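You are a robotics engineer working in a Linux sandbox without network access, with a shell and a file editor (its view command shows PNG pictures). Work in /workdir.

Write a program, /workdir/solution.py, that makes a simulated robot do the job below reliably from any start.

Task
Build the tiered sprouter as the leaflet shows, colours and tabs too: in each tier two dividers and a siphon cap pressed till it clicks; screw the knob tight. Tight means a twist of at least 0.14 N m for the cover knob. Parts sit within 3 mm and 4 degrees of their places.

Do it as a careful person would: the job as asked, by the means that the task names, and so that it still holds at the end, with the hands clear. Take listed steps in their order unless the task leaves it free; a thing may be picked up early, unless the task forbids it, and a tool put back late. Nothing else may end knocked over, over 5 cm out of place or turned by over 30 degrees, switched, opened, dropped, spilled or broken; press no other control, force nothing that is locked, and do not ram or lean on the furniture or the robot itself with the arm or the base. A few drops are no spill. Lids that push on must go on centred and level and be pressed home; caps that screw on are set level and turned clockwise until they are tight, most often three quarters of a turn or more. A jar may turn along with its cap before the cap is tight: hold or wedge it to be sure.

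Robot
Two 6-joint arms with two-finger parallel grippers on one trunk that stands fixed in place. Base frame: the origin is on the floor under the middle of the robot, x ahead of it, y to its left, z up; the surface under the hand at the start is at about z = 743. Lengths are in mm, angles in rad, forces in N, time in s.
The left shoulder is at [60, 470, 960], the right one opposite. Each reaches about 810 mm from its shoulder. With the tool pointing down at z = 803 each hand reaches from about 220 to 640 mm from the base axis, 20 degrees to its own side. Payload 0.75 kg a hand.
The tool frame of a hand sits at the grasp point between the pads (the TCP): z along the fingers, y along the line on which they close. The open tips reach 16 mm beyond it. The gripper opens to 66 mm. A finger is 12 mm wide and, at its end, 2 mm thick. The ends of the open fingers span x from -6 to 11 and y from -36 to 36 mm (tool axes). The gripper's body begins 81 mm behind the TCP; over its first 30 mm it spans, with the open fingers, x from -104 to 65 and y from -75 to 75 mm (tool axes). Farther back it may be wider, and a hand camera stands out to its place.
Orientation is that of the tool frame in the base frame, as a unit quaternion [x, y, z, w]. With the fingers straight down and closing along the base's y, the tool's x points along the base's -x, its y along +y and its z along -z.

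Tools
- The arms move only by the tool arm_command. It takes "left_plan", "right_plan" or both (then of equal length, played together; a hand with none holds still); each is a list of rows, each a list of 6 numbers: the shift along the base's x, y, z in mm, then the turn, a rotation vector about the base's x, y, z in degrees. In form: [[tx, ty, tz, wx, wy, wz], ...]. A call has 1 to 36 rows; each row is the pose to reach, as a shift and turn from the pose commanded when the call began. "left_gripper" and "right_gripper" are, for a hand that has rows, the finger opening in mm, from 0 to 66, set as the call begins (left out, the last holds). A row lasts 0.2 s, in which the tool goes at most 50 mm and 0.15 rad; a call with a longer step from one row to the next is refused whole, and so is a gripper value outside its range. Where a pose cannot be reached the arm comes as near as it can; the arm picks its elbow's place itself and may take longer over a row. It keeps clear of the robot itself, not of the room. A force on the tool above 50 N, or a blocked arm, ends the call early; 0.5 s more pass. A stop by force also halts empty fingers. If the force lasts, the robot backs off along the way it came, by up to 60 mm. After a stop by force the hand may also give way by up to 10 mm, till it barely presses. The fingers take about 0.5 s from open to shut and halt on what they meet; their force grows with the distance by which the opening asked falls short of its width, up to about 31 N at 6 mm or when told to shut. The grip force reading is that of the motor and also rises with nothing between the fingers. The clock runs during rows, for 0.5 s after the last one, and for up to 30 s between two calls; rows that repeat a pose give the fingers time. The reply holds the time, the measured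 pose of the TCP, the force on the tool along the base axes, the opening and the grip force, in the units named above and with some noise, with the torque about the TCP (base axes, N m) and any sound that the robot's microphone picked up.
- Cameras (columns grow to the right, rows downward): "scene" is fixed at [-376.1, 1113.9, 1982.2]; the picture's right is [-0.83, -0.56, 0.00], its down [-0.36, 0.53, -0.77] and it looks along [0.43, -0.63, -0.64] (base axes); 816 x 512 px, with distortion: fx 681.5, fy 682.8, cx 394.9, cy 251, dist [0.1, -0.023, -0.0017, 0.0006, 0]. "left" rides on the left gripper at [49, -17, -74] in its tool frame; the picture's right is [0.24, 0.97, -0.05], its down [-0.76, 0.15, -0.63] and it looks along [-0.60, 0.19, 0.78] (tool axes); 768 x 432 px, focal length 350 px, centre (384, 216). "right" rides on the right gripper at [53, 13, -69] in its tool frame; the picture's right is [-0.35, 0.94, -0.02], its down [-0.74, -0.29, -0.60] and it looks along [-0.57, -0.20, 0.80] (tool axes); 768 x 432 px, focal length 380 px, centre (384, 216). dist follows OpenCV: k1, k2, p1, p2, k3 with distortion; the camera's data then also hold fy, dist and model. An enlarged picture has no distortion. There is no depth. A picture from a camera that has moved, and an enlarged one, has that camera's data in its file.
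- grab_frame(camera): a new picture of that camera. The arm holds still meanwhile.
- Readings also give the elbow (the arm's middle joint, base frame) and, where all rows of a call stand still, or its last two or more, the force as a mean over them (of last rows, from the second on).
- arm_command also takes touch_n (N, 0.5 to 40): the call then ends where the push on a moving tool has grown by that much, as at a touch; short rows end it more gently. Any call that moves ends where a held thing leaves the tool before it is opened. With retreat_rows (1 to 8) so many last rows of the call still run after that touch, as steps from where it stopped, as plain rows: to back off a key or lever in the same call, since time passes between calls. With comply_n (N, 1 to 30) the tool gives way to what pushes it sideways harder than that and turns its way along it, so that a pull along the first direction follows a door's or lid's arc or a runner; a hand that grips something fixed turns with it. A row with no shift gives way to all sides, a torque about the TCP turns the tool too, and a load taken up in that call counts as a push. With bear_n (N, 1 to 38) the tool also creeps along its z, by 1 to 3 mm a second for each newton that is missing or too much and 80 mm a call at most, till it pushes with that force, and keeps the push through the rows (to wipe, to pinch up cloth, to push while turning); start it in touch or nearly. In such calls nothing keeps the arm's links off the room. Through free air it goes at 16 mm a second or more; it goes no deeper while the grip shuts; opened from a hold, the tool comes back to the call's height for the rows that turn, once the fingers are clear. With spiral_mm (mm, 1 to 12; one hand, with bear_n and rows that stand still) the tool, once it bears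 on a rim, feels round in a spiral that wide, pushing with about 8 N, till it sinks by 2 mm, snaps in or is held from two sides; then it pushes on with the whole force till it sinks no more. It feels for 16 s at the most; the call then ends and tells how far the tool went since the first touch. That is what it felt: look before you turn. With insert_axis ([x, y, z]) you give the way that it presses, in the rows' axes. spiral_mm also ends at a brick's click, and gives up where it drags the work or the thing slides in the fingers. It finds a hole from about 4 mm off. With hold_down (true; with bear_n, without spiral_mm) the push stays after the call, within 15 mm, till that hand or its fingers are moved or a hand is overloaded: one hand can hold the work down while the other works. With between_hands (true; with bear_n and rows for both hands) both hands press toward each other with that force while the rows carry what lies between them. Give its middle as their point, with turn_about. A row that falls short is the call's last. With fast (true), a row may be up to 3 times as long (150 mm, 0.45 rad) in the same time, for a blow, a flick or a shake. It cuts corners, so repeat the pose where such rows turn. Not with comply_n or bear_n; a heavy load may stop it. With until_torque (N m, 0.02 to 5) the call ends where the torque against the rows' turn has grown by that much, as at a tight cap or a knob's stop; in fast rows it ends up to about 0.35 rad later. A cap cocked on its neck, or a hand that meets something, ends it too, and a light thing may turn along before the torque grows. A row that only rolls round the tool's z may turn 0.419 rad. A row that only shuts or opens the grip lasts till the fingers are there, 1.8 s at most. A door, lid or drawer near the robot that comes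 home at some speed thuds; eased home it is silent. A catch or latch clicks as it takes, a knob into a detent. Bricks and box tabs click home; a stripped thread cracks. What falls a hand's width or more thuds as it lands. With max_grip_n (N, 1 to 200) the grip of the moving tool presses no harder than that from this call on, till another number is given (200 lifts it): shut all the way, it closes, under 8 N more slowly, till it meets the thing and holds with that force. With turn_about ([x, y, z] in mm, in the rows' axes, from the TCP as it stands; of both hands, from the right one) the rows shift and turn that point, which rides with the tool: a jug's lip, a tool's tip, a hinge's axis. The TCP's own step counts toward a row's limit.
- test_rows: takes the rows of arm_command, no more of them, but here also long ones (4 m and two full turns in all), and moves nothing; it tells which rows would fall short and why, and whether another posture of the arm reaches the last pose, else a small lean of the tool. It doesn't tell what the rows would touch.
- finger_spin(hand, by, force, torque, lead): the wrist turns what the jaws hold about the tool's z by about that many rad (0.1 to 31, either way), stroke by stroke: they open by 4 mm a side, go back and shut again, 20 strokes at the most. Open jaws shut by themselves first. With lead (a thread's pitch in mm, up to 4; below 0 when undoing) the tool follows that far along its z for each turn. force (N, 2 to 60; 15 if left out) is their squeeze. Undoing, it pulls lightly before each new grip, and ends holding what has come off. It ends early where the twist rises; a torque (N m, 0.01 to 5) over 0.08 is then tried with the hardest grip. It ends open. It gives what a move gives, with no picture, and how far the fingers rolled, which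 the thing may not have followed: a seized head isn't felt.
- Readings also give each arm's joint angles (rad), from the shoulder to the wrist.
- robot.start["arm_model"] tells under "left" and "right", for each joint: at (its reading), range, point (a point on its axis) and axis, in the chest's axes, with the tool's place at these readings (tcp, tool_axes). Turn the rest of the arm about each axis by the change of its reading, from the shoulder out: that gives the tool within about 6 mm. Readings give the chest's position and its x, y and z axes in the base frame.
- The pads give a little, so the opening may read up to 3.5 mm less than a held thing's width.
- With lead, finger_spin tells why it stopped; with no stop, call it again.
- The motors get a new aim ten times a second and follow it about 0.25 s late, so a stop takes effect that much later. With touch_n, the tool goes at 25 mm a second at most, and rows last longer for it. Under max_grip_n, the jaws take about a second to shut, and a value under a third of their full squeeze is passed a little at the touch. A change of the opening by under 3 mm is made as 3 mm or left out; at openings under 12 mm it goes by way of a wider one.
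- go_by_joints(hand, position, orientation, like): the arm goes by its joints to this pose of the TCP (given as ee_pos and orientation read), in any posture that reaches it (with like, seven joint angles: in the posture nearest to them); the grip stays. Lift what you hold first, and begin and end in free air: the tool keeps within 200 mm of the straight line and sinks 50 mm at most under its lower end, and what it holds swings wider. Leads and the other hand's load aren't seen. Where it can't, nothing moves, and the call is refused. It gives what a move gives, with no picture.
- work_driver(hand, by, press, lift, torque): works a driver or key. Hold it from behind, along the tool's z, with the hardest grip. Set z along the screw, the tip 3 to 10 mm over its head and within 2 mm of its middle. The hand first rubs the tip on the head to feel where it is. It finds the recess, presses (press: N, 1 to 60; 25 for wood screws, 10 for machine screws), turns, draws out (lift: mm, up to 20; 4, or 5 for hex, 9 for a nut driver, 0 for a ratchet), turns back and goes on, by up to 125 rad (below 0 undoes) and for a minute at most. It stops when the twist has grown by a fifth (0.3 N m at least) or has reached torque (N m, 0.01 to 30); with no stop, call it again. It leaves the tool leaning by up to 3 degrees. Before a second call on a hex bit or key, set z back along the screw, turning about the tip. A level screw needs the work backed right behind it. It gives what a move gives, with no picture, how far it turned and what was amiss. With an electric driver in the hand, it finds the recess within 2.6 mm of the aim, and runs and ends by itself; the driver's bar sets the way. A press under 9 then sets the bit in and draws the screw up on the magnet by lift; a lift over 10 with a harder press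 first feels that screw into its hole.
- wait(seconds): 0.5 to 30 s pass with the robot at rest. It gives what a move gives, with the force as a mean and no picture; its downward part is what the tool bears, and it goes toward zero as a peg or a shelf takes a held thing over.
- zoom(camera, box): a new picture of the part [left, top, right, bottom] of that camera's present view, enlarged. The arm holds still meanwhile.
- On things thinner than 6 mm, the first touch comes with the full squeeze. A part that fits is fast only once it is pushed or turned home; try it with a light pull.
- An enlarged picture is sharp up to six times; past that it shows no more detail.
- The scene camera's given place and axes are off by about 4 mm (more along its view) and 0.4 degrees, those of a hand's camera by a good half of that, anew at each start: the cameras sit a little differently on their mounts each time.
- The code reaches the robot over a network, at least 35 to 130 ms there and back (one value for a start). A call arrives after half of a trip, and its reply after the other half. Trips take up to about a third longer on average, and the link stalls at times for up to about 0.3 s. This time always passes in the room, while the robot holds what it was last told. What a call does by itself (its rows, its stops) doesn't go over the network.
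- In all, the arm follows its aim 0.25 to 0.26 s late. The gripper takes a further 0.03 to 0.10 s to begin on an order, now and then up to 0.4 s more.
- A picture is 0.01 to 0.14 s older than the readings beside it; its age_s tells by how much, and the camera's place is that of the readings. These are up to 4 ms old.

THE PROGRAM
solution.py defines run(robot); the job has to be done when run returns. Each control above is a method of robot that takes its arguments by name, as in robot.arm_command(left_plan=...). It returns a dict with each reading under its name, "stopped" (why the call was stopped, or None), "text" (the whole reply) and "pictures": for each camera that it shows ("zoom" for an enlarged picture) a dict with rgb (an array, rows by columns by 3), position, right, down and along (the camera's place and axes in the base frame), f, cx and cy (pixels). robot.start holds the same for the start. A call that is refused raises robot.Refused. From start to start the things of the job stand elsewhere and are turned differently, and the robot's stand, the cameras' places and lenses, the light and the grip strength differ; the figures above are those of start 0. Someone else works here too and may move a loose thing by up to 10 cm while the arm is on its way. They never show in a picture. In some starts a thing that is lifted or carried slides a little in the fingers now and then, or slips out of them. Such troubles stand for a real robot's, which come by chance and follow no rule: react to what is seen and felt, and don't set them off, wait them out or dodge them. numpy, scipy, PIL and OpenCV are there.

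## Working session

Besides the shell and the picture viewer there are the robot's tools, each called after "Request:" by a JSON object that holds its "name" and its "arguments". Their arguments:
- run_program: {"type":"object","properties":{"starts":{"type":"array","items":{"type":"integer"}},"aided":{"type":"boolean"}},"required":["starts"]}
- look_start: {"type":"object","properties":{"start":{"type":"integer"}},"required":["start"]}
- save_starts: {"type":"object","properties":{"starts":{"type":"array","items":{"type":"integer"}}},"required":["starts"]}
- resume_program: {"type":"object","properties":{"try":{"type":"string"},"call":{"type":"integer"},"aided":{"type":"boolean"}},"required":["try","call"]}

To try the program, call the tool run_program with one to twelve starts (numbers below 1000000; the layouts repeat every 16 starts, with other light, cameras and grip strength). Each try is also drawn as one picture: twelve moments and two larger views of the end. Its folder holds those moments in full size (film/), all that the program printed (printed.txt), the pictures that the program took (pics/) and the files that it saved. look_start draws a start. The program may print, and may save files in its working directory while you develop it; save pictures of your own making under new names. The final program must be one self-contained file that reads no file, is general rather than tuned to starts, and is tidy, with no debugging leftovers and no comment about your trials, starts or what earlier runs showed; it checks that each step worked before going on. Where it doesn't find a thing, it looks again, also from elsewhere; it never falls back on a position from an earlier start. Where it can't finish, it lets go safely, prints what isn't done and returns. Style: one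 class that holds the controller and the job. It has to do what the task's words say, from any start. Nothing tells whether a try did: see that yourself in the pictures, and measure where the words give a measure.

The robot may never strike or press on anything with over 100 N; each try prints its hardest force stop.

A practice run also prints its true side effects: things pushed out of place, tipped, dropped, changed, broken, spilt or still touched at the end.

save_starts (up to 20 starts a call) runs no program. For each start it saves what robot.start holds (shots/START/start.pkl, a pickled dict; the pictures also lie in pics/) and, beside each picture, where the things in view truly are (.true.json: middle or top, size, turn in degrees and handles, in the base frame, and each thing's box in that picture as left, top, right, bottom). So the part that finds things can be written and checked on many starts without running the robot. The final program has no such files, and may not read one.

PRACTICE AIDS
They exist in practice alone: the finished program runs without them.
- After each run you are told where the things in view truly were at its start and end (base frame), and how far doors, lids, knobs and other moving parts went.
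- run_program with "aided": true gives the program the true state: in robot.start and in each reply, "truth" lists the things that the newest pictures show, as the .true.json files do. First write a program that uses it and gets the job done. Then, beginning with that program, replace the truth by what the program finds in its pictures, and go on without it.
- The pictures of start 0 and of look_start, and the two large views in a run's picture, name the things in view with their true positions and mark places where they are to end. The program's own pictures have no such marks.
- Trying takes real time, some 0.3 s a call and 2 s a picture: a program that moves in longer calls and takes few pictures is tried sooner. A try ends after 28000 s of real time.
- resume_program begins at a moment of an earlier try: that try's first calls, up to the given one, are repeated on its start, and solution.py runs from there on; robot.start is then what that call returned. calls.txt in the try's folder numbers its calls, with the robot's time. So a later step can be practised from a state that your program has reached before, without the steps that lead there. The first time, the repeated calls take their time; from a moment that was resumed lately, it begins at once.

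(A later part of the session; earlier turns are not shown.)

```bash
cd /workdir && cat dev/p3.py dev/p4.py
```

```text
    # ------------------------------------------------------------ moving

    def read(self, reply):
        """Takes in a reply's readings. The farther a hand has moved, the less is known of its remaining error."""
        self.reply = reply
        self.sounds += str(reply.get('heard') or '')
        for arm in self.arms:
            joints = np.delete(reply[f'{arm.name}_joint angles'], 2)
            if arm is self.left:
                joints[[0, 3, 5]] *= -1
            frames = links(arm.shoulder, joints)
            slopes = tool_slopes(frames)[:3]
            miss = reply[f'{arm.name}_ee_pos'] - frames[-1][:3, 3]
            joints += slopes.T @ np.linalg.solve(slopes @ slopes.T + 2e4 * np.eye(3), miss)
            if arm.joints is not None:
                kept = np.exp(-norm((joints - arm.joints) * (2, 2, 1.5, 1, 1, .5)))
                self.state[arm.at] *= kept
                self.covariance[arm.at] *= kept
                self.covariance[:, arm.at] *= kept
                self.covariance[arm.at, arm.at] += (1 - kept ** 2) * (self.doubt * WANDER) ** 2
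            arm.joints, arm.load = joints, levers(frames)
            arm.width, arm.force = reply[f'{arm.name}_width'], np.array(reply[f'{arm.name}_force'])
            for side, finger in arm.fingers.items():
                finger.home = shift(y=side * arm.width / 2)

    def other(self, arm):
        return self.right if arm is self.left else self.left

    def solve(self, arm, poses):
        """The joint readings at which the tool truly has the poses, and the strain of that (infinite: impossible)."""
        offsets, sag, stand = np.split(self.state[arm.errors], [6, 12])
        joints, stretch = joints_for(arm.shoulder + stand, poses @ inv(nudged(arm.home, self.state[arm.at])))
        joints = joints - offsets - sag * levers(links(arm.shoulder, joints))
        room = np.minimum(joints - LOWEST_JOINTS, HIGHEST_JOINTS - joints).min(-1)
        strain = ramp(stretch, STRETCH - 25, STRETCH) ** 2 + ramp(room, .25, 0) ** 2 + .02 * joints[..., 5] ** 2
        return joints, np.where((stretch < STRETCH) & (room > 0), strain, np.inf)

    def tool_at(self, arm, joints):
        """The tool's true poses at these joint readings."""
        offsets, sag, stand = np.split(self.state[arm.errors], [6, 12])
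        true = joints + offsets + sag * levers(links(arm.shoulder, joints))
        return links(arm.shoulder + stand, true)[-1] @ nudged(arm.home, self.state[arm.at])

    def send(self, arm, aims, **options):
        """Commands a row for each set of joint angles, with more between them where a step would be too long."""
        rows = []
        for start, end in zip([arm.aim, *aims], aims):
            step = change_between(*links(arm.shoulder, np.array([start, end]))[-1])
            count = int(max(norm(step[:3]) / 48, norm(step[3:]) / .145)) + 1
            rows += list(np.linspace(start, end, count + 1)[1:])
        for first in range(0, len(rows), 36):
            chunk = np.array([arm.aim, *rows[first:first + 36]])
            origin, *poses = links(arm.shoulder, chunk)[-1]
            plan = [(change_between(origin, pose) * np.repeat([1, 180 / pi], 3)).tolist() for pose in poses]
            self.read(self.robot.arm_command(**{f'{arm.name}_plan': plan}, **options))
            arm.aim = chunk[-1]
            if self.reply['stopped']:
                self.resume(arm)
                return False
        return True

    def resume(self, arm):
        """After a stop the robot commands the pose that it measured."""
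        arm.aim, arm.bias = arm.joints.copy(), np.zeros((2, 6))

    def follow(self, arm, waypoints, pace=1., opening=None, push=0., free=True):
        """Goes through joint readings, commanding each joint as far off as its sag and friction need.

        The pace is a share of the top speed. At the end the tool pushes down with so many N, if it meets something.
        """
        path = np.array([arm.joints, *waypoints])
        poses = links(arm.shoulder, path)[-1]
        steps = [change_between(start, end) for start, end in zip(poses, poses[1:])]
        spans = [max(norm(step[:3]) / 44, norm(step[3:]) / .135, abs(change).max() / .16, 1e-3)
                 for step, change in zip(steps, np.diff(path, axis=0))]
        marks = np.r_[0, np.cumsum(spans)]
        times, speed = [marks[-1]], .05
        while times[-1] > speed:
            times.append(times[-1] - speed)
            speed = min(2.6 * speed, pace)
        times = np.array([0, *times[::-1]])
        rows = np.transpose([np.interp(times, marks, joint) for joint in path.T])
        legs = np.diff(path, axis=0)[np.clip(np.searchsorted(marks, times) - 1, 0, len(steps) - 1)]
        lag, aims = arm.joints - arm.aim, []
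        for row, leg, up, down in zip(rows, legs, *(resting_lags(arm.shoulder, rows) + arm.bias[:, None])):
            lag = np.select([leg > 1e-9, leg < -1e-9], [up, down], np.clip(lag, .8 * up + .2 * down, .2 * up + .8 * down))
            aims.append(row - lag)
        if push:
            bend = -push * tool_slopes(links(arm.shoulder, path[-1]))[Z] / STIFFNESS
            aims += list(np.linspace(aims[-1], aims[-1] + bend, int(push / 4) + 2)[1:])
        options = {}
        if opening is not None and opening != arm.opening:
            arm.opening, options = opening, {f'{arm.name}_gripper': float(opening), 'max_grip_n': 200}
        finished = self.send(arm, [*aims, aims[-1]], **options)
        miss = arm.joints - path[-1]
        if finished and free and abs(miss).max() < .04 and norm(arm.force) < 16:
            moved = np.array([legs[-1] > 1e-9, legs[-1] < -1e-9])
            arm.bias = np.clip(arm.bias + (.5 * moved + .15 * moved[::-1]) * miss, -.02, .02)
        return finished

    def economical(self, arm, pose):
        """Joint readings for a pose, leaving still those joints whose coarse steps would do more harm than good."""
        joints = self.solve(arm, pose)[0]
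        slopes = tool_slopes(links(arm.shoulder, joints)) / np.array([.3, .3, 1., .008, .008, .005])[:, None]
        best = (np.inf, None)
        for moving in np.indices((2,) * 6).reshape(6, -1).T.astype(bool):
            change = np.zeros(6)
            change[moving] = np.linalg.lstsq(slopes[:, moving], slopes @ (joints - arm.joints), rcond=None)[0]
            cost = ((slopes @ (joints - arm.joints - change)) ** 2).sum() + ((.0011 * slopes[:, moving]) ** 2).sum()
            best = min(best, (cost, change), key=lambda choice: choice[0])
        return arm.joints + best[1]

    def glide(self, arm, pose, pace=.35, tries=1, tolerance=.5, **options):
        """A short straight move, repeated till the tool is over the place to within the tolerance."""
        for attempt in range(tries):
            miss = change_between(self.pose(arm), pose)
            joints = self.economical(arm, pose)
            close = norm(miss[:2]) < tolerance and abs(miss[Z]) < 3 * tolerance and norm(miss[3:]) < .03 * tolerance
            if attempt and (close or (joints == arm.joints).all()):
                break
            if abs(joints - arm.joints).max() > .8 or not self.follow(arm, [joints], pace, **options):
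                return False
        return True

    def grip(self, arm, opening, force=200):
        arm.opening = opening
        return self.send(arm, [arm.aim] * (2 if force == 200 else 6), max_grip_n=force,
                         **{f'{arm.name}_gripper': float(opening)})

    def beyond(self, points, *more):
        """How far points lie beyond the area over which the parts are spread, widened to take in some more corners."""
        corners = [apply(self.placing(t), t.model.corners)[:, :2] for t in self.known() if t.parent not in self.arms]
        corners = np.vstack([self.area, *corners])
        self.area = corners[ConvexHull(corners).vertices]
        sides = ConvexHull(np.vstack([self.area, *more])).equations
        return (points[..., :2] @ sides[:, :2].T + sides[:, 2]).max(-1)

    @staticmethod
    def distance_to(mask, points):
        """How far points lie from the cells of the ground map that the mask marks."""
        distances = MAP_CELL * (np.minimum(cv2.distanceTransform((~mask).astype('u1'), cv2.DIST_L2, 5), 500) - .5)
        cells = np.clip(np.rint((points[..., :2] - MAP_LOW) / MAP_CELL), 0, np.array(mask.shape) - 1).astype(int)
        return distances[cells[..., X], cells[..., Y]]

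    def clearance(self, arm, poses, opening, load=None, ignore=()):
        """For each tool pose, the least room round the fingers and round the rest of the hand, with its load."""
        spheres = hand_spheres(opening, arm.camera.home)
        if load:
            held = apply(inv(self.pose(arm)) @ self.placing(load), load.model.corners)
            pairs = np.random.default_rng(0).integers(len(held), size=(2, 150))
            spheres = np.vstack([spheres, np.pad(np.vstack([held, held[pairs].mean(0)]), ((0, 0), (0, 1)))])
        points, radii = apply(poses, spheres[:, :3]), spheres[:, 3]
        height = points[..., Z] - self.level(self.table)
        beside = np.where(height < 6, self.distance_to(self.ground_votes.argmax(0) == BOARD, points), np.inf)
        room = np.where(radii > 0, height - 9, beside)
        outside = self.beyond(points, FORECOURT) - 15
        room = np.minimum(room, np.where(outside > -radii, np.maximum(.45 * height - .9 * outside, height - 290), np.inf))
        room = np.minimum(room, np.maximum(points[..., X] - 175, points[..., Z] - 835))
        for thing in self.known():
            if thing is not load and thing not in ignore:
                near = norm(points - self.middle(thing), axis=-1) < 1.1 * thing.model.radius + radii + 40
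                depth = depth_in(thing.model, apply(inv(self.placing(thing)), points[near])) * self.size()
                room[near] = np.minimum(room[near], depth)
        other = self.other(arm)
        if other not in ignore:
            body = np.vstack([hand_spheres(0, other.camera.home)[:9], [0, 0, -25, 35 + other.width / 2]])
            for pose in [self.pose(other), *other.bound_for]:
                gaps = norm(points[..., None, :] - apply(pose, body[:, :3]), axis=-1) - body[:, 3] - 15
                room = np.minimum(room, gaps.min(-1))
        room -= radii
        return room[..., radii == 0].min(-1), room[..., radii > 0].min(-1)

    def travel(self, arm, pose, opening=None):
        """Goes to a pose through free air, no higher than it takes to clear everything."""
        start, goal = self.pose(arm), self.solve(arm, pose)[0]
        widest = max(arm.width, opening or 0)
        best = (-np.inf, None)
        for z in min(start[Z, 3], pose[Z, 3]) + np.array([0, 20, 40, 65, 95, 130, 170, 220, 280]):
            lifted = [self.solve(arm, shift(z=z - end[Z, 3]) @ end)[0] for end in (start, pose) if z > end[Z, 3] + 5]
            waypoints = np.clip([*lifted, goal], LOWEST_JOINTS - .05, HIGHEST_JOINTS + .02)
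            steps = np.vstack([np.linspace(a, b, int(abs(b - a).max() / .04) + 2)
                               for a, b in zip([arm.joints, *waypoints], waypoints)])
            poses = self.tool_at(arm, steps)
            room = np.minimum(*self.clearance(arm, poses, widest, arm.held))
            away = [norm(poses[:, :2, 3] - end[:2, 3], axis=1) + 60 * abs(steps[:, 5] - joints[5])
                    for end, joints in ((start, arm.joints), (pose, goal))]
            wanted = np.minimum(np.minimum(room[0] + .4 * away[0], room[-1] + .4 * away[1]) - 3, 22)
            spare = (room - wanted).min()
            if spare > best[0] + 2:
                best = (spare, waypoints)
            if spare >= 0:
                break
        return self.follow(arm, best[1], opening=opening)

    def vantage(self, arm, point, distance, elevation, bearing=None, details=None):
        """A free pose from which the arm's camera sees the point between the fingers, or None.

        The details are points that the other hand should not hide when it gets to where it is bound for.
        """
        bearings, elevations, stretches = np.meshgrid(around(36), elevation + np.array([0, -7, 7, -14, 14, -25]),
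                                                      (1, 1.2, 1.5))
        poses = (shift(*point) @ turn(Z, bearings) @ turn(Y, radians(elevations - 90)) @ DOWN
                 @ shift(z=-distance * stretches) @ inv(arm.gaze))
        joints, cost = self.solve(arm, poses)
        cost += abs(elevations - elevation) / 10 + 3 * (stretches - 1) + .6 * abs(joints - arm.joints).max(-1)
        if bearing is not None:
            swings = np.arccos(np.cos(bearings[..., None] - bearing)).min(-1)
            cost += 4 * swings if details is None else 2.5 * swings ** 2
        if details is not None:
            rays = unit(apply(poses, arm.camera.home[:3, 3])[..., None, :] - details)
            middles = apply(self.other(arm).bound_for[0], BULK[:, :3]) - details[:, None]
            gaps = norm(np.cross(rays[..., None, :], middles), axis=-1) - BULK[:, 3]
            cost += 5 * ramp(gaps.min(-1), 10, -5).mean(-1)
        order = np.argsort(cost, None)[:np.isfinite(cost).sum()]
        for batch in np.array_split(order, len(order) // 12 + 1):
            choices = poses.reshape(-1, 4, 4)[batch]
            for pose, room in zip(choices, np.minimum(*self.clearance(arm, choices, OPEN))):
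                if room > 18:
                    return pose
        return None

    def view_from(self, arm, point, distance, elevation, bearing=None, details=None):
        pose = self.vantage(arm, point, distance, elevation, bearing, details)
        return pose is not None and self.travel(arm, pose, OPEN)

    def park(self, arm):
        self.travel(arm, shift(*arm.shoulder + (290, 0, 40)) @ DOWN, OPEN)


    # ------------------------------------------------------------ finding the parts

    def begin(self):
        """Takes both hands to a known commanded pose over their own sides."""
        for arm in self.arms:
            pose = shift(*arm.shoulder) @ turn(Z, -.5 * np.sign(arm.shoulder[Y])) @ shift(290, 0, 45) @ DOWN
            self.read(self.robot.go_by_joints(hand=arm.name, position=pose[:3, 3].tolist(),
                                              orientation=Rotation.from_matrix(pose[:3, :3]).as_quat().tolist()))
            arm.aim = joints_for(arm.shoulder, pose)[0]

    def nearest_arm(self, point):
        return self.left if point[Y] > 0 else self.right

    @staticmethod
    def outward(arm, point):
        return np.arctan2(point[Y] - arm.shoulder[Y], point[X] - arm.shoulder[X])

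    def get_bearings(self, view, things):
        """Corrects the camera's place by those of the things that are known and in view."""
        shares = {thing.name: self.sight(view, thing).share for thing in self.known(things)}
        found = []
        for thing in sorted(self.known(things), key=lambda t: (t.tone == 'white') * .3 - shares[t.name]):
            if shares[thing.name] > .5:
                if self.track(thing, [view], least=.72) or (not found and self.relocate(thing, view)):
                    found.append(thing)
                    if thing is not self.cover and not thing.checked:
                        self.check_mark(thing, view)
        return found

    def scan(self, arm, wanted=()):
        """Takes a wide picture, gets its bearings from the known things in it, and looks for the wanted ones."""
        view = self.look(arm)
        if self.doubt > 1:
            self.album.append(view)
            for finger in arm.fingers.values():
                self.track(finger, [view])
        self.study(view, wanted)

    def study(self, view, wanted):
        self.get_bearings(view, self.large)
        self.discover(view, wanted)
        if self.doubt == 1:
            self.map_ground(view)

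    def search(self, things, places):
        """Looks over the table, place by place, till the things are known."""
        for place in places:
            if len(self.known(things)) == len(things):
                return True
            arm = self.nearest_arm(place)
            if self.view_from(arm, (*place, self.level(self.board)), 330, 68):
                self.scan(arm, things)
        return len(self.known(things)) == len(things)

    def check_mark(self, thing, view):
        """Settles which way round the base or a tier is, if the view shows a side without the label or the tab."""
        mark, tone = (LABEL, 'dark green') if thing is self.base else (TAB, thing.tone)
        missing = []
        for twin in BOTH_WAYS:
            points = apply(self.placing(thing) @ twin, mark)
            seen = self.in_sight(view, points)
            clear = np.linalg.eigvalsh(np.cov(project(view, points)[0].T)).min() > 7
            missing.append(clear * np.mean(seen * (1 - toned(view, points, tone))))
        if not thing.checked and max(missing) > .7 and min(missing) < .45:
            thing.checked = True
            if missing[0] > missing[1]:
                thing.home = thing.home @ BOTH_WAYS[1]
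        return missing

    def right_end_shown(self, view, pose):
        """Whether the view shows the knob's green top or its brass hub, as it should at this pose."""
        facing = unit(view.pose[:3, 3] - pose[:3, 3]) @ pose[:3, Z]
        end = apply(self.placing(self.knob, pose), circle(6, KNOB.height * (facing > 0)))
        return abs(facing) < .5 or (toned(view, end, 'dark green').mean() > .3) == (facing > 0)

    def check_stance(self, thing, view):
        """Settles how a round thing lies, if one way explains a close view clearly better than all others."""
        near = self.middle(thing)
        poses = [pose for stance in thing.model.stances[:2] for pose in self.spot(view, thing, stance, near, 22)[:1]]
        poses += [pose @ self.sized(thing.model.stances[2]) for pose in poses]
        if thing is self.knob:
            poses = [pose for pose in poses if self.right_end_shown(view, pose)]
        results = self.try_poses(thing, view, poses, least=.5)
        rivals = [result.score for result in results if result.pose[:3, Z] @ results[0].pose[:3, Z] < .9]
        thing.checked = bool(results) and results[0].score > max([.7, *rivals]) + .05
        return bool(results)

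    def inspect(self, thing):
        """Looks at a thing from several sides till it is clear which way round it is."""
        point = self.middle(thing)
        arm, is_round = self.nearest_arm(point), thing.model.twins is None
        axis = self.pose(thing)[:3, Y]
        bearing = np.arctan2(axis[Y], axis[X]) + np.array([0, pi]) if thing is self.base else self.outward(arm, point)
        for swing in (0, .9, -.9, 1.8):
            if self.view_from(arm, point, 170 if is_round else 270, 45 if thing is self.base else 62, bearing + swing):
                view = self.look(arm, [thing], 20)
                if is_round:
                    self.check_stance(thing, view)
                elif self.track(thing, [view]):
                    self.check_mark(thing, view)
            if thing.checked:
                return True
        return False

    def survey(self):
        """Finds all parts. Views of the large ones from several sides tell the parts' size and the arms' errors."""
        self.doubt = 4
        self.search(self.large, MIDDLE_PLACES + LEFT_PLACES + RIGHT_PLACES)
        for arm in self.arms:
            self.park(self.other(arm))
            for thing in self.known(self.large):
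                point = self.middle(thing)
                if thing is self.base or self.nearest_arm(point) is arm:
                    for swing, distance in ((-.9, 300), (.9, 250)):
                        if self.view_from(arm, point, distance, 60, self.outward(arm, point) + swing):
                            self.scan(arm, self.large)
            if self.view_from(arm, (330, 0, self.level(self.table)), 330, 65):
                self.scan(arm)
        latest = self.reply
        for self.doubt in (2, 1):
            for view in self.album:
                self.read(view.reply)
                self.study(view, ())
        self.read(latest)
        for arm in self.arms:
            arm.gains = arm.gains * colour_gains([view.rgb for view in self.album if view.arm is arm])
        self.album.clear()
        self.search(self.dividers, RIGHT_PLACES + MIDDLE_PLACES + LEFT_PLACES)
        self.search([*self.caps, self.knob], LEFT_PLACES + MIDDLE_PLACES + RIGHT_PLACES)

    def find(self, thing):
        """Looks for a thing that isn't known, first where it was last, and makes sure which way round it is."""
        if not thing.known:
            near = self.middle(thing)[:2]
            places = sorted(MIDDLE_PLACES + LEFT_PLACES + RIGHT_PLACES, key=lambda place: norm(place - near))
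            self.search([thing], [near] * thing.disturbed + places)
        return thing.known and (thing.checked or thing.model in (COVER, DIVIDER) or self.inspect(thing))

    def lose(self, thing):
        """The thing isn't where it was thought to be."""
        self.put(thing, self.table, self.pose(thing), (1, 1, 1, 0, 0, 0))
        thing.known, thing.checked, thing.disturbed = False, False, True
```

```bash
cd /workdir && cat dev/p5.py
```

```text
    # ------------------------------------------------------------ choosing grips and places

    def holds(self, thing):
        """Ways to take a thing as it lies: tool poses in its frame, and the width that each spans."""
        model, pose = thing.model, self.pose(thing)
        if model.twins is not None or lean(pose) < .3:
            return self.sized(model.grips) @ shift(*-TIP), np.full(len(model.grips), model.across * self.size())
        tilts = np.arange(-45, 46, 7.5)
        heading = np.arctan2(pose[Y, Z], pose[X, Z])
        yaws = around(16 if lean(pose) > 2.8 else 4 if abs(lean(pose) - pi / 2) < .3 else 2)
        tips = shift((5 * abs(np.sin(radians(tilts))) - 6) * np.tan(radians(tilts))) @ pinches(shift(z=-6), tilts)
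        grips = product(inv(pose) @ shift(*self.middle(thing)), turn(Z, heading + yaws), tips @ shift(*-TIP))
        return grips, np.where(abs(grips[:, Z, Y]) > .7, model.height, model.across) * self.size()

    @staticmethod
    def in_hand(thing, grips):
        """The grips, with a round thing's frame turned about its axis so that it lines up with the fingers."""
        if thing.model.twins is not None:
            return grips
        roll = np.where(abs(grips[:, Z, Y]) > .7, np.arctan2(grips[:, Y, Z], grips[:, X, Z]),
                        np.arctan2(-grips[:, X, Y], grips[:, Y, Y]))
        return turn(Z, -roll) @ grips

    def effort(self, arm, poses):
        """The cost of holding the tool at the poses and a little above them."""
        return ((self.solve(arm, poses)[1] + self.solve(arm, shift(z=45) @ poses)[1]) / 2 + 2 * (pi - lean(poses)) ** 2
                + norm(poses[:, :2, 3] - arm.shoulder[:2], axis=1) / 500)

    def crowding(self, arm, poses, opening, thing):
        fingers, body = self.clearance(arm, poses, opening, ignore=[thing, self.other(arm)])
        return (np.maximum(7 - fingers, 0) / 4) ** 3 + (np.maximum(16 - body, 0) / 8) ** 3

    def plan(self, thing, goals, costs=0., limit=25., slant=pi):
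        """The cheapest way to carry the thing to one of the goal poses, held at no more than that slant, or None."""
        takes, widths = self.holds(thing)
        grips, best = self.in_hand(thing, takes), Record(cost=limit, arm=None)
        gapes = widths + thing.model.gape - thing.model.across
        for arm, gape in [(arm, gape) for arm in self.arms for gape in set(gapes)]:
            allowed = (gapes == gape) & (pi - lean(takes) <= slant)
            taking = np.where(allowed, self.effort(arm, self.pose(thing) @ takes), np.inf)
            usable = np.flatnonzero(taking < best.cost)
            taking[usable] += self.crowding(arm, self.pose(thing) @ takes[usable], gape, thing)
            usable = np.argsort(taking)[:min((taking < best.cost).sum(), 12000 // len(goals))]
            leaves = product(goals, grips[usable])
            totals = self.effort(arm, leaves) + (np.resize(costs, len(goals))[:, None] + taking[usable]).ravel()
            for batch in np.array_split(np.argsort(totals), len(totals) // 60 + 1):
                if not len(batch) or totals[batch[0]] >= best.cost:
                    break
                totals[batch] += self.crowding(arm, leaves[batch], gape, thing)
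                if totals[batch].min() < best.cost:
                    goal, grip = divmod(batch[totals[batch].argmin()], len(usable))
                    best = Record(cost=totals[batch].min(), arm=arm, thing=thing, goal=goals[goal], gape=gape,
                                  take=takes[usable[grip]], grip=grips[usable[grip]], width=widths[usable[grip]])
        return best if best.arm else None

    def room_round(self, points, but):
        """How far points lie, seen from above, from all known things but one."""
        taken = np.zeros(CELLS.shape[:2], 'u1')
        for thing in self.known():
            if thing is not but:
                fill_hull(taken, ((apply(self.placing(thing), thing.model.corners)[:, :2] - MAP_LOW) / MAP_CELL)[:, ::-1], 1)
        return self.distance_to(taken > 0, points)

    def free_spots(self, thing, bringer, taker):
        """A few places on even, bare ground in reach of one arm and in easy reach of the next."""
        kinds = self.ground_votes.argmax(0)
        even = np.maximum(self.distance_to(kinds != TABLE, CELLS), self.distance_to(kinds != BOARD, CELLS))
        cost = (6 * ramp(even, 30, 8) ** 2 + 3 * ramp(self.room_round(CELLS, thing), 90, 0) ** 2
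                + 9 * ramp(self.beyond(CELLS), 0, 60) ** 2 + norm(CELLS - self.middle(thing)[:2], axis=2) / 400)
        cost += ((norm(CELLS - taker.shoulder[:2], axis=2) - 390) / 130) ** 2
        cost += (np.maximum(norm(CELLS - bringer.shoulder[:2], axis=2) - 580, 0) / 50) ** 2
        cost[even < 10] = np.inf
        spots, costs = [], []
        while len(spots) < 5 and np.isfinite(cost).any():
            cell = np.unravel_index(cost.argmin(), cost.shape)
            spots.append(shift(*CELLS[cell], self.level(self.board if kinds[cell] == BOARD else self.table)))
            costs.append(cost[cell])
            cost[norm(CELLS - CELLS[cell], axis=2) < 45] = np.inf
        return np.reshape(spots, (-1, 4, 4)), np.array(costs)

    def site_cost(self, poses):
        """How awkward it would be for the arms to build on a base at these poses."""
        left, right = (norm(poses[:, :2, 3] - arm.shoulder[:2], axis=1) for arm in self.arms)
        crosswise = abs((unit(poses[:, :2, 3] - self.right.shoulder[:2]) * poses[:, :2, X]).sum(1))
        rim = apply(self.placing(self.base, poses), np.vstack([rounded(78, 58, 6, 0)[::4], circle(58, 0, count=4)]))
        return ((np.maximum(left - 510, 0) / 35) ** 2 + (np.maximum(right - 560, 0) / 70) ** 2
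                + (np.maximum(right - 540, 0) * crosswise / 25) ** 2 + 12 * ramp(np.minimum(left, right), 530, 560) ** 2
                + 4 * ramp(self.room_round(rim, self.base).min(1), 35, 0) ** 2)

    def sites(self):
        """Poses for the base on bare table, and their costs."""
        here = self.pose(self.base)
        under = depth_in(BASE, apply(inv(self.placing(self.base)), np.dstack([CELLS, CELLS[..., 0] * 0 + here[Z, 3]]))) < 10
        blocked = (self.ground_votes.argmax(0) != TABLE) & ~under | (self.ground_votes.argmax(0) == BOARD) & ~under
        blocked = cv2.morphologyEx(blocked.astype('u1'), cv2.MORPH_OPEN, np.ones((5, 5))) > 0
        poses = product(shift(*np.meshgrid(np.arange(280, 520, 10), np.arange(-100, 130, 10)), here[Z, 3]),
                        turn(Z, around(24)))
        corners = apply(self.placing(self.base, poses), block(np.linspace(-78, 78, 9), np.linspace(-58, 58, 7), (0,)))
        costs = (self.site_cost(poses) + 20 * ramp(self.distance_to(blocked, corners).min(1), 14, -2) ** 2
                 + 20 * ramp(self.beyond(poses[:, :3, 3]), -55, -20) ** 2
                 + norm(poses[:, :3, 3] - here[:3, 3], axis=1) / 200 + .3 * (1 - poses[:, :3, X] @ here[:3, X]))
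        order = np.argsort(costs)[:40]
        return poses[order], costs[order]

    # ------------------------------------------------------------ handling

    def make_way(self, arm, pose):
        """Takes the other hand away if it is near the pose."""
        if norm(apply(self.pose(self.other(arm)), (0, 0, -90))[:2] - apply(pose, (0, 0, -90))[:2]) < 200:
            self.park(self.other(arm))

    def pick(self, move):
        """Takes the thing and lifts it. False if it has gone from its place or isn't in the fingers."""
        arm, thing = move.arm, move.thing
        self.make_way(arm, self.pose(thing) @ move.take)
        self.travel(arm, shift(z=15) @ self.pose(thing) @ move.take @ shift(z=-42), OPEN)
        for height in (24, 0):
            seen = self.track(thing, [self.look(arm, [thing])], (1.5, 1.5, .3, 0, 0, .02), .55)
            thing.doubted = bool(height) and not (seen or thing.doubted)
            if thing.doubted:
                self.lose(thing)
                return False
            self.glide(arm, shift(z=height) @ self.pose(thing) @ move.take, tries=3, tolerance=.8, opening=move.gape)
        self.grip(arm, 0)
        if not max(.4 * move.width, move.width - 4) < arm.width < 1.05 * move.width + 2.8:
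            self.grip(arm, move.gape)
            self.glide(arm, shift(z=40) @ self.pose(arm))
            self.lose(thing)
            return False
        arm.held, arm.move, move.origin = thing, move, self.pose(thing)
        self.put(thing, arm, self.pose(arm) @ inv(move.grip), GRASP, apply(self.pose(arm), TIP))
        move.bias = arm.bias.copy()
        self.glide(arm, shift(z=25) @ self.pose(arm), tries=3, tolerance=4)
        return self.holding(move)

    def holding(self, move):
        """Whether the thing is still between the fingers."""
        if move.arm.held and move.arm.width < .5 * move.width:
            move.arm.held = None
            self.lose(move.thing)
        return move.arm.held is not None

    def carrying(self, move, pose):
        """The tool's pose that gives the held thing this one, or as nearly as level as the arm can reach."""
        grip = inv(self.pose(move.thing)) @ self.pose(move.arm)
        swing = change_between(pose @ grip, pose @ move.grip) * (0, 0, 0, 1, 1, 1)
        poses = np.array([nudged(pose, share * swing) @ grip for share in np.linspace(0, 1, 9)])
        return poses[np.argmax(np.r_[np.isfinite(self.solve(move.arm, poses[:-1])[1]), True])]

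    def let_go(self, move, parent, pose, deviations):
        arm = move.arm
        self.release(move)
        arm.held, arm.bias = None, move.bias
        self.put(move.thing, parent, pose, deviations)
        self.glide(arm, shift(z=45) @ self.pose(arm))

    def set_down(self, move, rest):
        """Puts the held thing on the ground at the goal, from where it settles into the resting pose."""
        arm, thing = move.arm, move.thing
        self.make_way(arm, self.carrying(move, move.goal))
        self.travel(arm, self.carrying(move, shift(z=18) @ move.goal))
        if not self.holding(move):
            return False
        self.track_held(thing, [self.look(arm, [thing])])
        self.glide(arm, self.carrying(move, shift(z=6) @ move.goal))
        self.glide(arm, self.carrying(move, shift(z=-1.5) @ move.goal), .1, free=False)
        surface, rise, tipped = self.resting(thing)
        self.let_go(move, surface, rest, (3, 3, min(rise, 1.5), .005, .005, .05))
        self.anchor(thing, arm.camera)
        self.grip(arm, OPEN)
        if not self.track(thing, [self.look(arm, [thing])], least=.7):
            self.lose(thing)
        return thing.known

    def stand_by(self, move):
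        """Puts the free hand where it sees the support and is out of the working hand's way."""
        watcher, point = self.other(move.arm), apply(self.placing(move.support), (0, 0, 30))
        self.make_way(watcher, shift(*point) @ DOWN)
        sweep = turn(Z, around(10 if move.thing is self.knob else 1))
        move.arm.bound_for = product(shift(z=(0, 45, 90)), self.over(move), sweep, move.grip)
        corners = move.thing.model.corners
        details = apply(self.placing(move.thing, self.over(move)), block(*np.linspace(corners.min(0), corners.max(0), 3).T))
        self.view_from(watcher, point, 310, 40, self.outward(watcher, point), details)
        move.arm.bound_for = []

    def find_stack(self, move):
        """Makes sure, before the working hand shades it, of where the stack stands."""
        watcher = self.other(move.arm)
        for attempt in range(3):
            self.loosen(self.base, SKID)
            if self.track(move.support, [self.look(watcher, [move.support])]):
                return
            self.loosen(self.base, (40, 40, 0, 0, 0, .2))
            self.view_from(watcher, self.middle(move.support), 380, 55 + 10 * attempt)
            self.relocate(move.support, self.look(watcher), 140)
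            self.stand_by(move)
        raise GiveUp(f'the {move.support.name} was not found again')

    def watch(self, move, touched=False):
        """Measures with both cameras how the thing stands to its support. False if it isn't seen."""
        views = [self.look(arm, [move.support, move.thing], 10) for arm in (self.other(move.arm), move.arm)]
        slack = 4 if touched else 1
        found = self.track_held(move.thing, views, slack) if move.arm.held else self.track(move.thing, views)
        if found and move.support is not self.base:
            for slack in (.2 * slack, 3):
                self.loosen(self.base, slack * SKID)
                if self.track(move.support, views, least=.4):
                    break
        return found

    def over(self, move, height=0.):
        """The thing's pose at some height over its place."""
        return self.pose(move.support) @ shift(z=height * self.size()) @ move.place

    def misfit(self, move):
        """How far the thing is beside its place, how high over it its highest foot is, and how much it leans."""
        model, miss = move.thing.model, change_between(self.over(move), self.pose(move.thing))
        corners = apply(inv(self.over(move)) @ self.placing(move.thing), model.corners)
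        return Record(aside=norm(miss[:2]) + (model.twins is not None) * model.radius * abs(miss[5]) / 2,
                      height=miss[Z] / self.size(), top=(corners[:, Z] / self.size() - model.corners[:, Z]).max(),
                      lean=norm(miss[3:5]))

    def steer(self, move, height, pace, aside=UPRIGHT, **options):
        return self.glide(move.arm, self.carrying(move, self.over(move, height) @ aside), pace, **options)

    def line_up(self, move, height, aside, touched):
        """Brings the held thing, by sight, level and to some height over its place."""
        for _ in range(3):
            self.steer(move, height, .2, aside, tries=2, tolerance=1)
            if not (self.holding(move) and self.watch(move, touched)):
                break
            if self.misfit(move).aside < 3 and self.misfit(move).lean < .03:
                break
        return self.holding(move)

    def close_in(self, move, gate, aside):
        """Corrects the held thing's place by the joint readings while it comes down to just over a height."""
        for step in range(7):
            miss = change_between(self.over(move, gate) @ aside, self.pose(move.thing))
            if step and norm(miss[:2]) + move.thing.model.radius * abs(miss[5]) / 2 < .45 + .05 * step:
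                break
            self.steer(move, gate + np.clip(miss[Z] - 1.2, 2, 5), .1, aside)

    def thread(self, move, gate, spread):
        """Tries, a little differently each time, to get the held thing through a narrow part of its way."""
        for attempt, aside in enumerate(shift(*spread * FEELERS.T)):
            if not self.line_up(move, gate + 6, aside, attempt > 0):
                return False
            self.close_in(move, gate, aside)
            self.steer(move, gate - 5, .05, aside, free=False)
            if self.holding(move) and self.misfit(move).top < gate - 1:
                self.watch(move, True)
                if self.misfit(move).top < gate - 1.8:
                    return True
        return False

    def lower(self, move, spread):
        """Brings the held thing down to its place on the support."""
        gates = move.thing.model.gates
        self.travel(move.arm, self.carrying(move, self.over(move, gates[0] + 22)))
        if not (self.holding(move) and self.watch(move) and all(self.thread(move, gate, spread) for gate in gates)):
            return False
        if move.thing is self.knob:
            return True
        for push in (2, 6, 10):
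            self.steer(move, 0, .08, push=push, free=False)
            if not self.holding(move) or self.misfit(move).height < 2.5:
                return self.holding(move)
        return False

    def snap(self, arm, pushes):
        """Pushes down harder and harder till a click is heard."""
        for push in pushes:
            if not self.clicked():
                self.follow(arm, [arm.joints], push=push, free=False)
        return self.clicked()

    def clicked(self):
        return 'snap' in self.sounds or 'click' in self.sounds

    def press(self, move):
        """Presses on top of a cap with the shut fingertips."""
        arm = move.arm
        pose = self.over(move) @ move.grip
        pose[:3, 3] += apply(self.placing(move.thing), (0, 0, CAP.height)) - apply(pose, TIP)
        self.glide(arm, shift(z=20) @ pose, opening=0)
        self.glide(arm, shift(z=5) @ pose, .1, tries=5)
        self.glide(arm, pose, .05, free=False)
        self.snap(arm, (12, 20, 28, 36))
        self.follow(arm, [arm.joints], free=False)
        self.glide(arm, shift(z=35) @ pose)
        return self.clicked()

    def watch_knob(self, move):
        """Measures how high the knob stands on its stud, and the cover to the base. False if the knob isn't seen."""
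        views = [self.look(self.other(move.arm), [self.base, self.cover, self.knob], 20), self.look(move.arm)]
        for slack in (.5, 3, 10):
            self.loosen(self.base, slack * SKID)
            if self.track(self.cover, views, (1.5, 1.5, .2, .002, .002, .01)):
                break
        self.track(self.base, views[:1], least=.4)
        return self.track(self.knob, views, (.1, .1, 1, 0, 0, 0), .5)

    def shear(self):
        """The shift and the turn that would bring the cover straight over the base."""
        misses = [change_between(self.pose(self.cover), self.pose(self.base) @ twin) for twin in BOTH_WAYS]
        return min(misses, key=lambda miss: abs(miss[5])) * (1, 1, 0, 0, 0, 1)

    def take_knob(self, move, roll):
        """Grips the knob on its stud with the wrist at this roll, drawing it a little toward the base's middle."""
        arm, shear = move.arm, self.shear()[:3]
        pose = shift(*shear / max(2, norm(shear))) @ self.over(move, self.misfit(move).height) @ move.grip
        self.follow(arm, [np.r_[arm.joints[:5], roll]])
        self.glide(arm, pose @ turn(Z, roll - self.solve(arm, pose)[0][5]), tries=4, tolerance=.6)
        self.grip(arm, 0)

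    def release(self, move):
        self.follow(move.arm, [move.arm.joints], free=False)
        self.grip(move.arm, move.gape)

    def roll(self, arm, angle):
        """Turns the wrist clockwise and returns the twist that is felt."""
        self.send(arm, [arm.aim + (0, 0, 0, 0, 0, angle)])
        return self.reply[f'{arm.name}_torque'][Z]

    def stroke(self, move, idle):
        """Turns the knob as far as the wrist goes, in short steps when its seat is near. True once it resists."""
        arm = move.arm
        step = 2 * ROLL / (3 if self.misfit(move).height > 2.8 else 24)
        self.follow(arm, [arm.joints], push=6, free=False)
        for _ in range(round((ROLL - arm.joints[5]) / step)):
            if self.roll(arm, step) > idle + .06 and np.mean([self.roll(arm, .02) for _ in range(2)]) > idle + .05:
                return True
        return False

    def tighten(self, move, idle):
        """Twists the seated knob, bearing down so that the stack does not turn along. True once it is tight."""
        twists = [0, 0]
        for push in (14, 19, 24):
            self.follow(move.arm, [move.arm.joints], push=push, free=False)
            for _ in range(3):
                twists.append(self.roll(move.arm, .04) - idle)
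                if np.mean(twists[-2:]) > 1.7 * TIGHT:
                    return True
        return np.mean(twists[-6:]) > 1.25 * TIGHT

    def straighten(self, move):
        """Takes up the play that the turning has left between the cover and the base."""
        for _ in range(3):
            if norm(self.shear()) > 2 or abs(self.shear()[5]) > .04:
                self.take_knob(move, np.clip(move.arm.joints[5], -2, 2))
                self.glide(move.arm, nudged(self.pose(move.arm), .8 * self.shear()), .05, tries=2, free=False)
                self.release(move)
                self.watch_knob(move)

    def screw(self, move):
        """Screws down the knob, which is held on its stud, stroke by stroke. False if it has come off."""
        arm = move.arm
        idle = np.mean([self.roll(arm, .04) for _ in range(6)][1:])
        arm.held = None
        self.put(self.knob, self.cover, self.over(move, self.misfit(move).height), (.3, .3, 1, .01, .01, 0))
        for _ in range(14):
            tight = self.stroke(move, idle) and self.tighten(move, idle)
            self.release(move)
            seen = self.watch_knob(move)
            if tight or not seen:
                break
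            self.take_knob(move, -ROLL)
        if tight:
            self.straighten(move)
        self.release(move)
        self.glide(arm, shift(z=45) @ self.pose(arm))
        if not (tight or seen):
            self.lose(self.knob)
        elif not tight or self.misfit(move).height > 2.5:
            raise GiveUp('the knob does not screw down tight')
        return tight

    def hold_aside(self, move):
        """Takes the held thing away from over the stack."""
        arm, point = move.arm, self.middle(move.support)
        if norm((self.middle(move.thing) - point)[:2]) < 130:
            clear = move.thing.model.gates[0] + 25
            self.glide(arm, shift(z=max(clear - self.misfit(move).height, 0)) @ self.pose(arm), .15)
            self.travel(arm, shift(*180 * unit((arm.shoulder - point)[:2])) @ self.over(move, clear) @ move.grip)

    def seat(self, move):
        """Sets the held thing into its place and lets it go. Tells whether it then sits right."""
        arm, thing = move.arm, move.thing
        self.sounds = ''
        for spread in (1.6, 3.2, 2.2) if thing in self.large else (1, 2, 1.4):
            self.hold_aside(move)
            self.find_stack(move)
            lowered = self.lower(move, spread)
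            if not arm.held:
                return False
            if lowered:
                break
        else:
            self.hold_aside(move)
            raise GiveUp(f'the {thing.name} does not go in')
        if thing is self.knob:
            return self.screw(move)
        if thing.model is CAP:
            self.snap(arm, (12, 18, 24))
            self.let_go(move, move.support, self.over(move), (.5, .5, .5, .008, .008, 0))
            return self.clicked() or self.press(move) or self.press(move)
        self.let_go(move, move.support, self.pose(thing), (1, 1, 1.5, .02, .02, .01))
        self.grip(arm, OPEN)
        if not self.watch(move, True):
            self.view_from(arm, self.middle(thing), 250, 60)
            self.loosen(thing, (2, 2, 3, .05, .05, .03))
            if not self.watch(move, True):
                return False
        if max(self.misfit(move).aside, self.misfit(move).top) > 4:
            return False
        aside = change_between(self.over(move), self.pose(thing)) * (.7, .7, 0, 0, 0, .7)
        self.put(thing, move.support, nudged(self.over(move), aside), (.7, .7, .2, .001, .001, .005))
        return True
```

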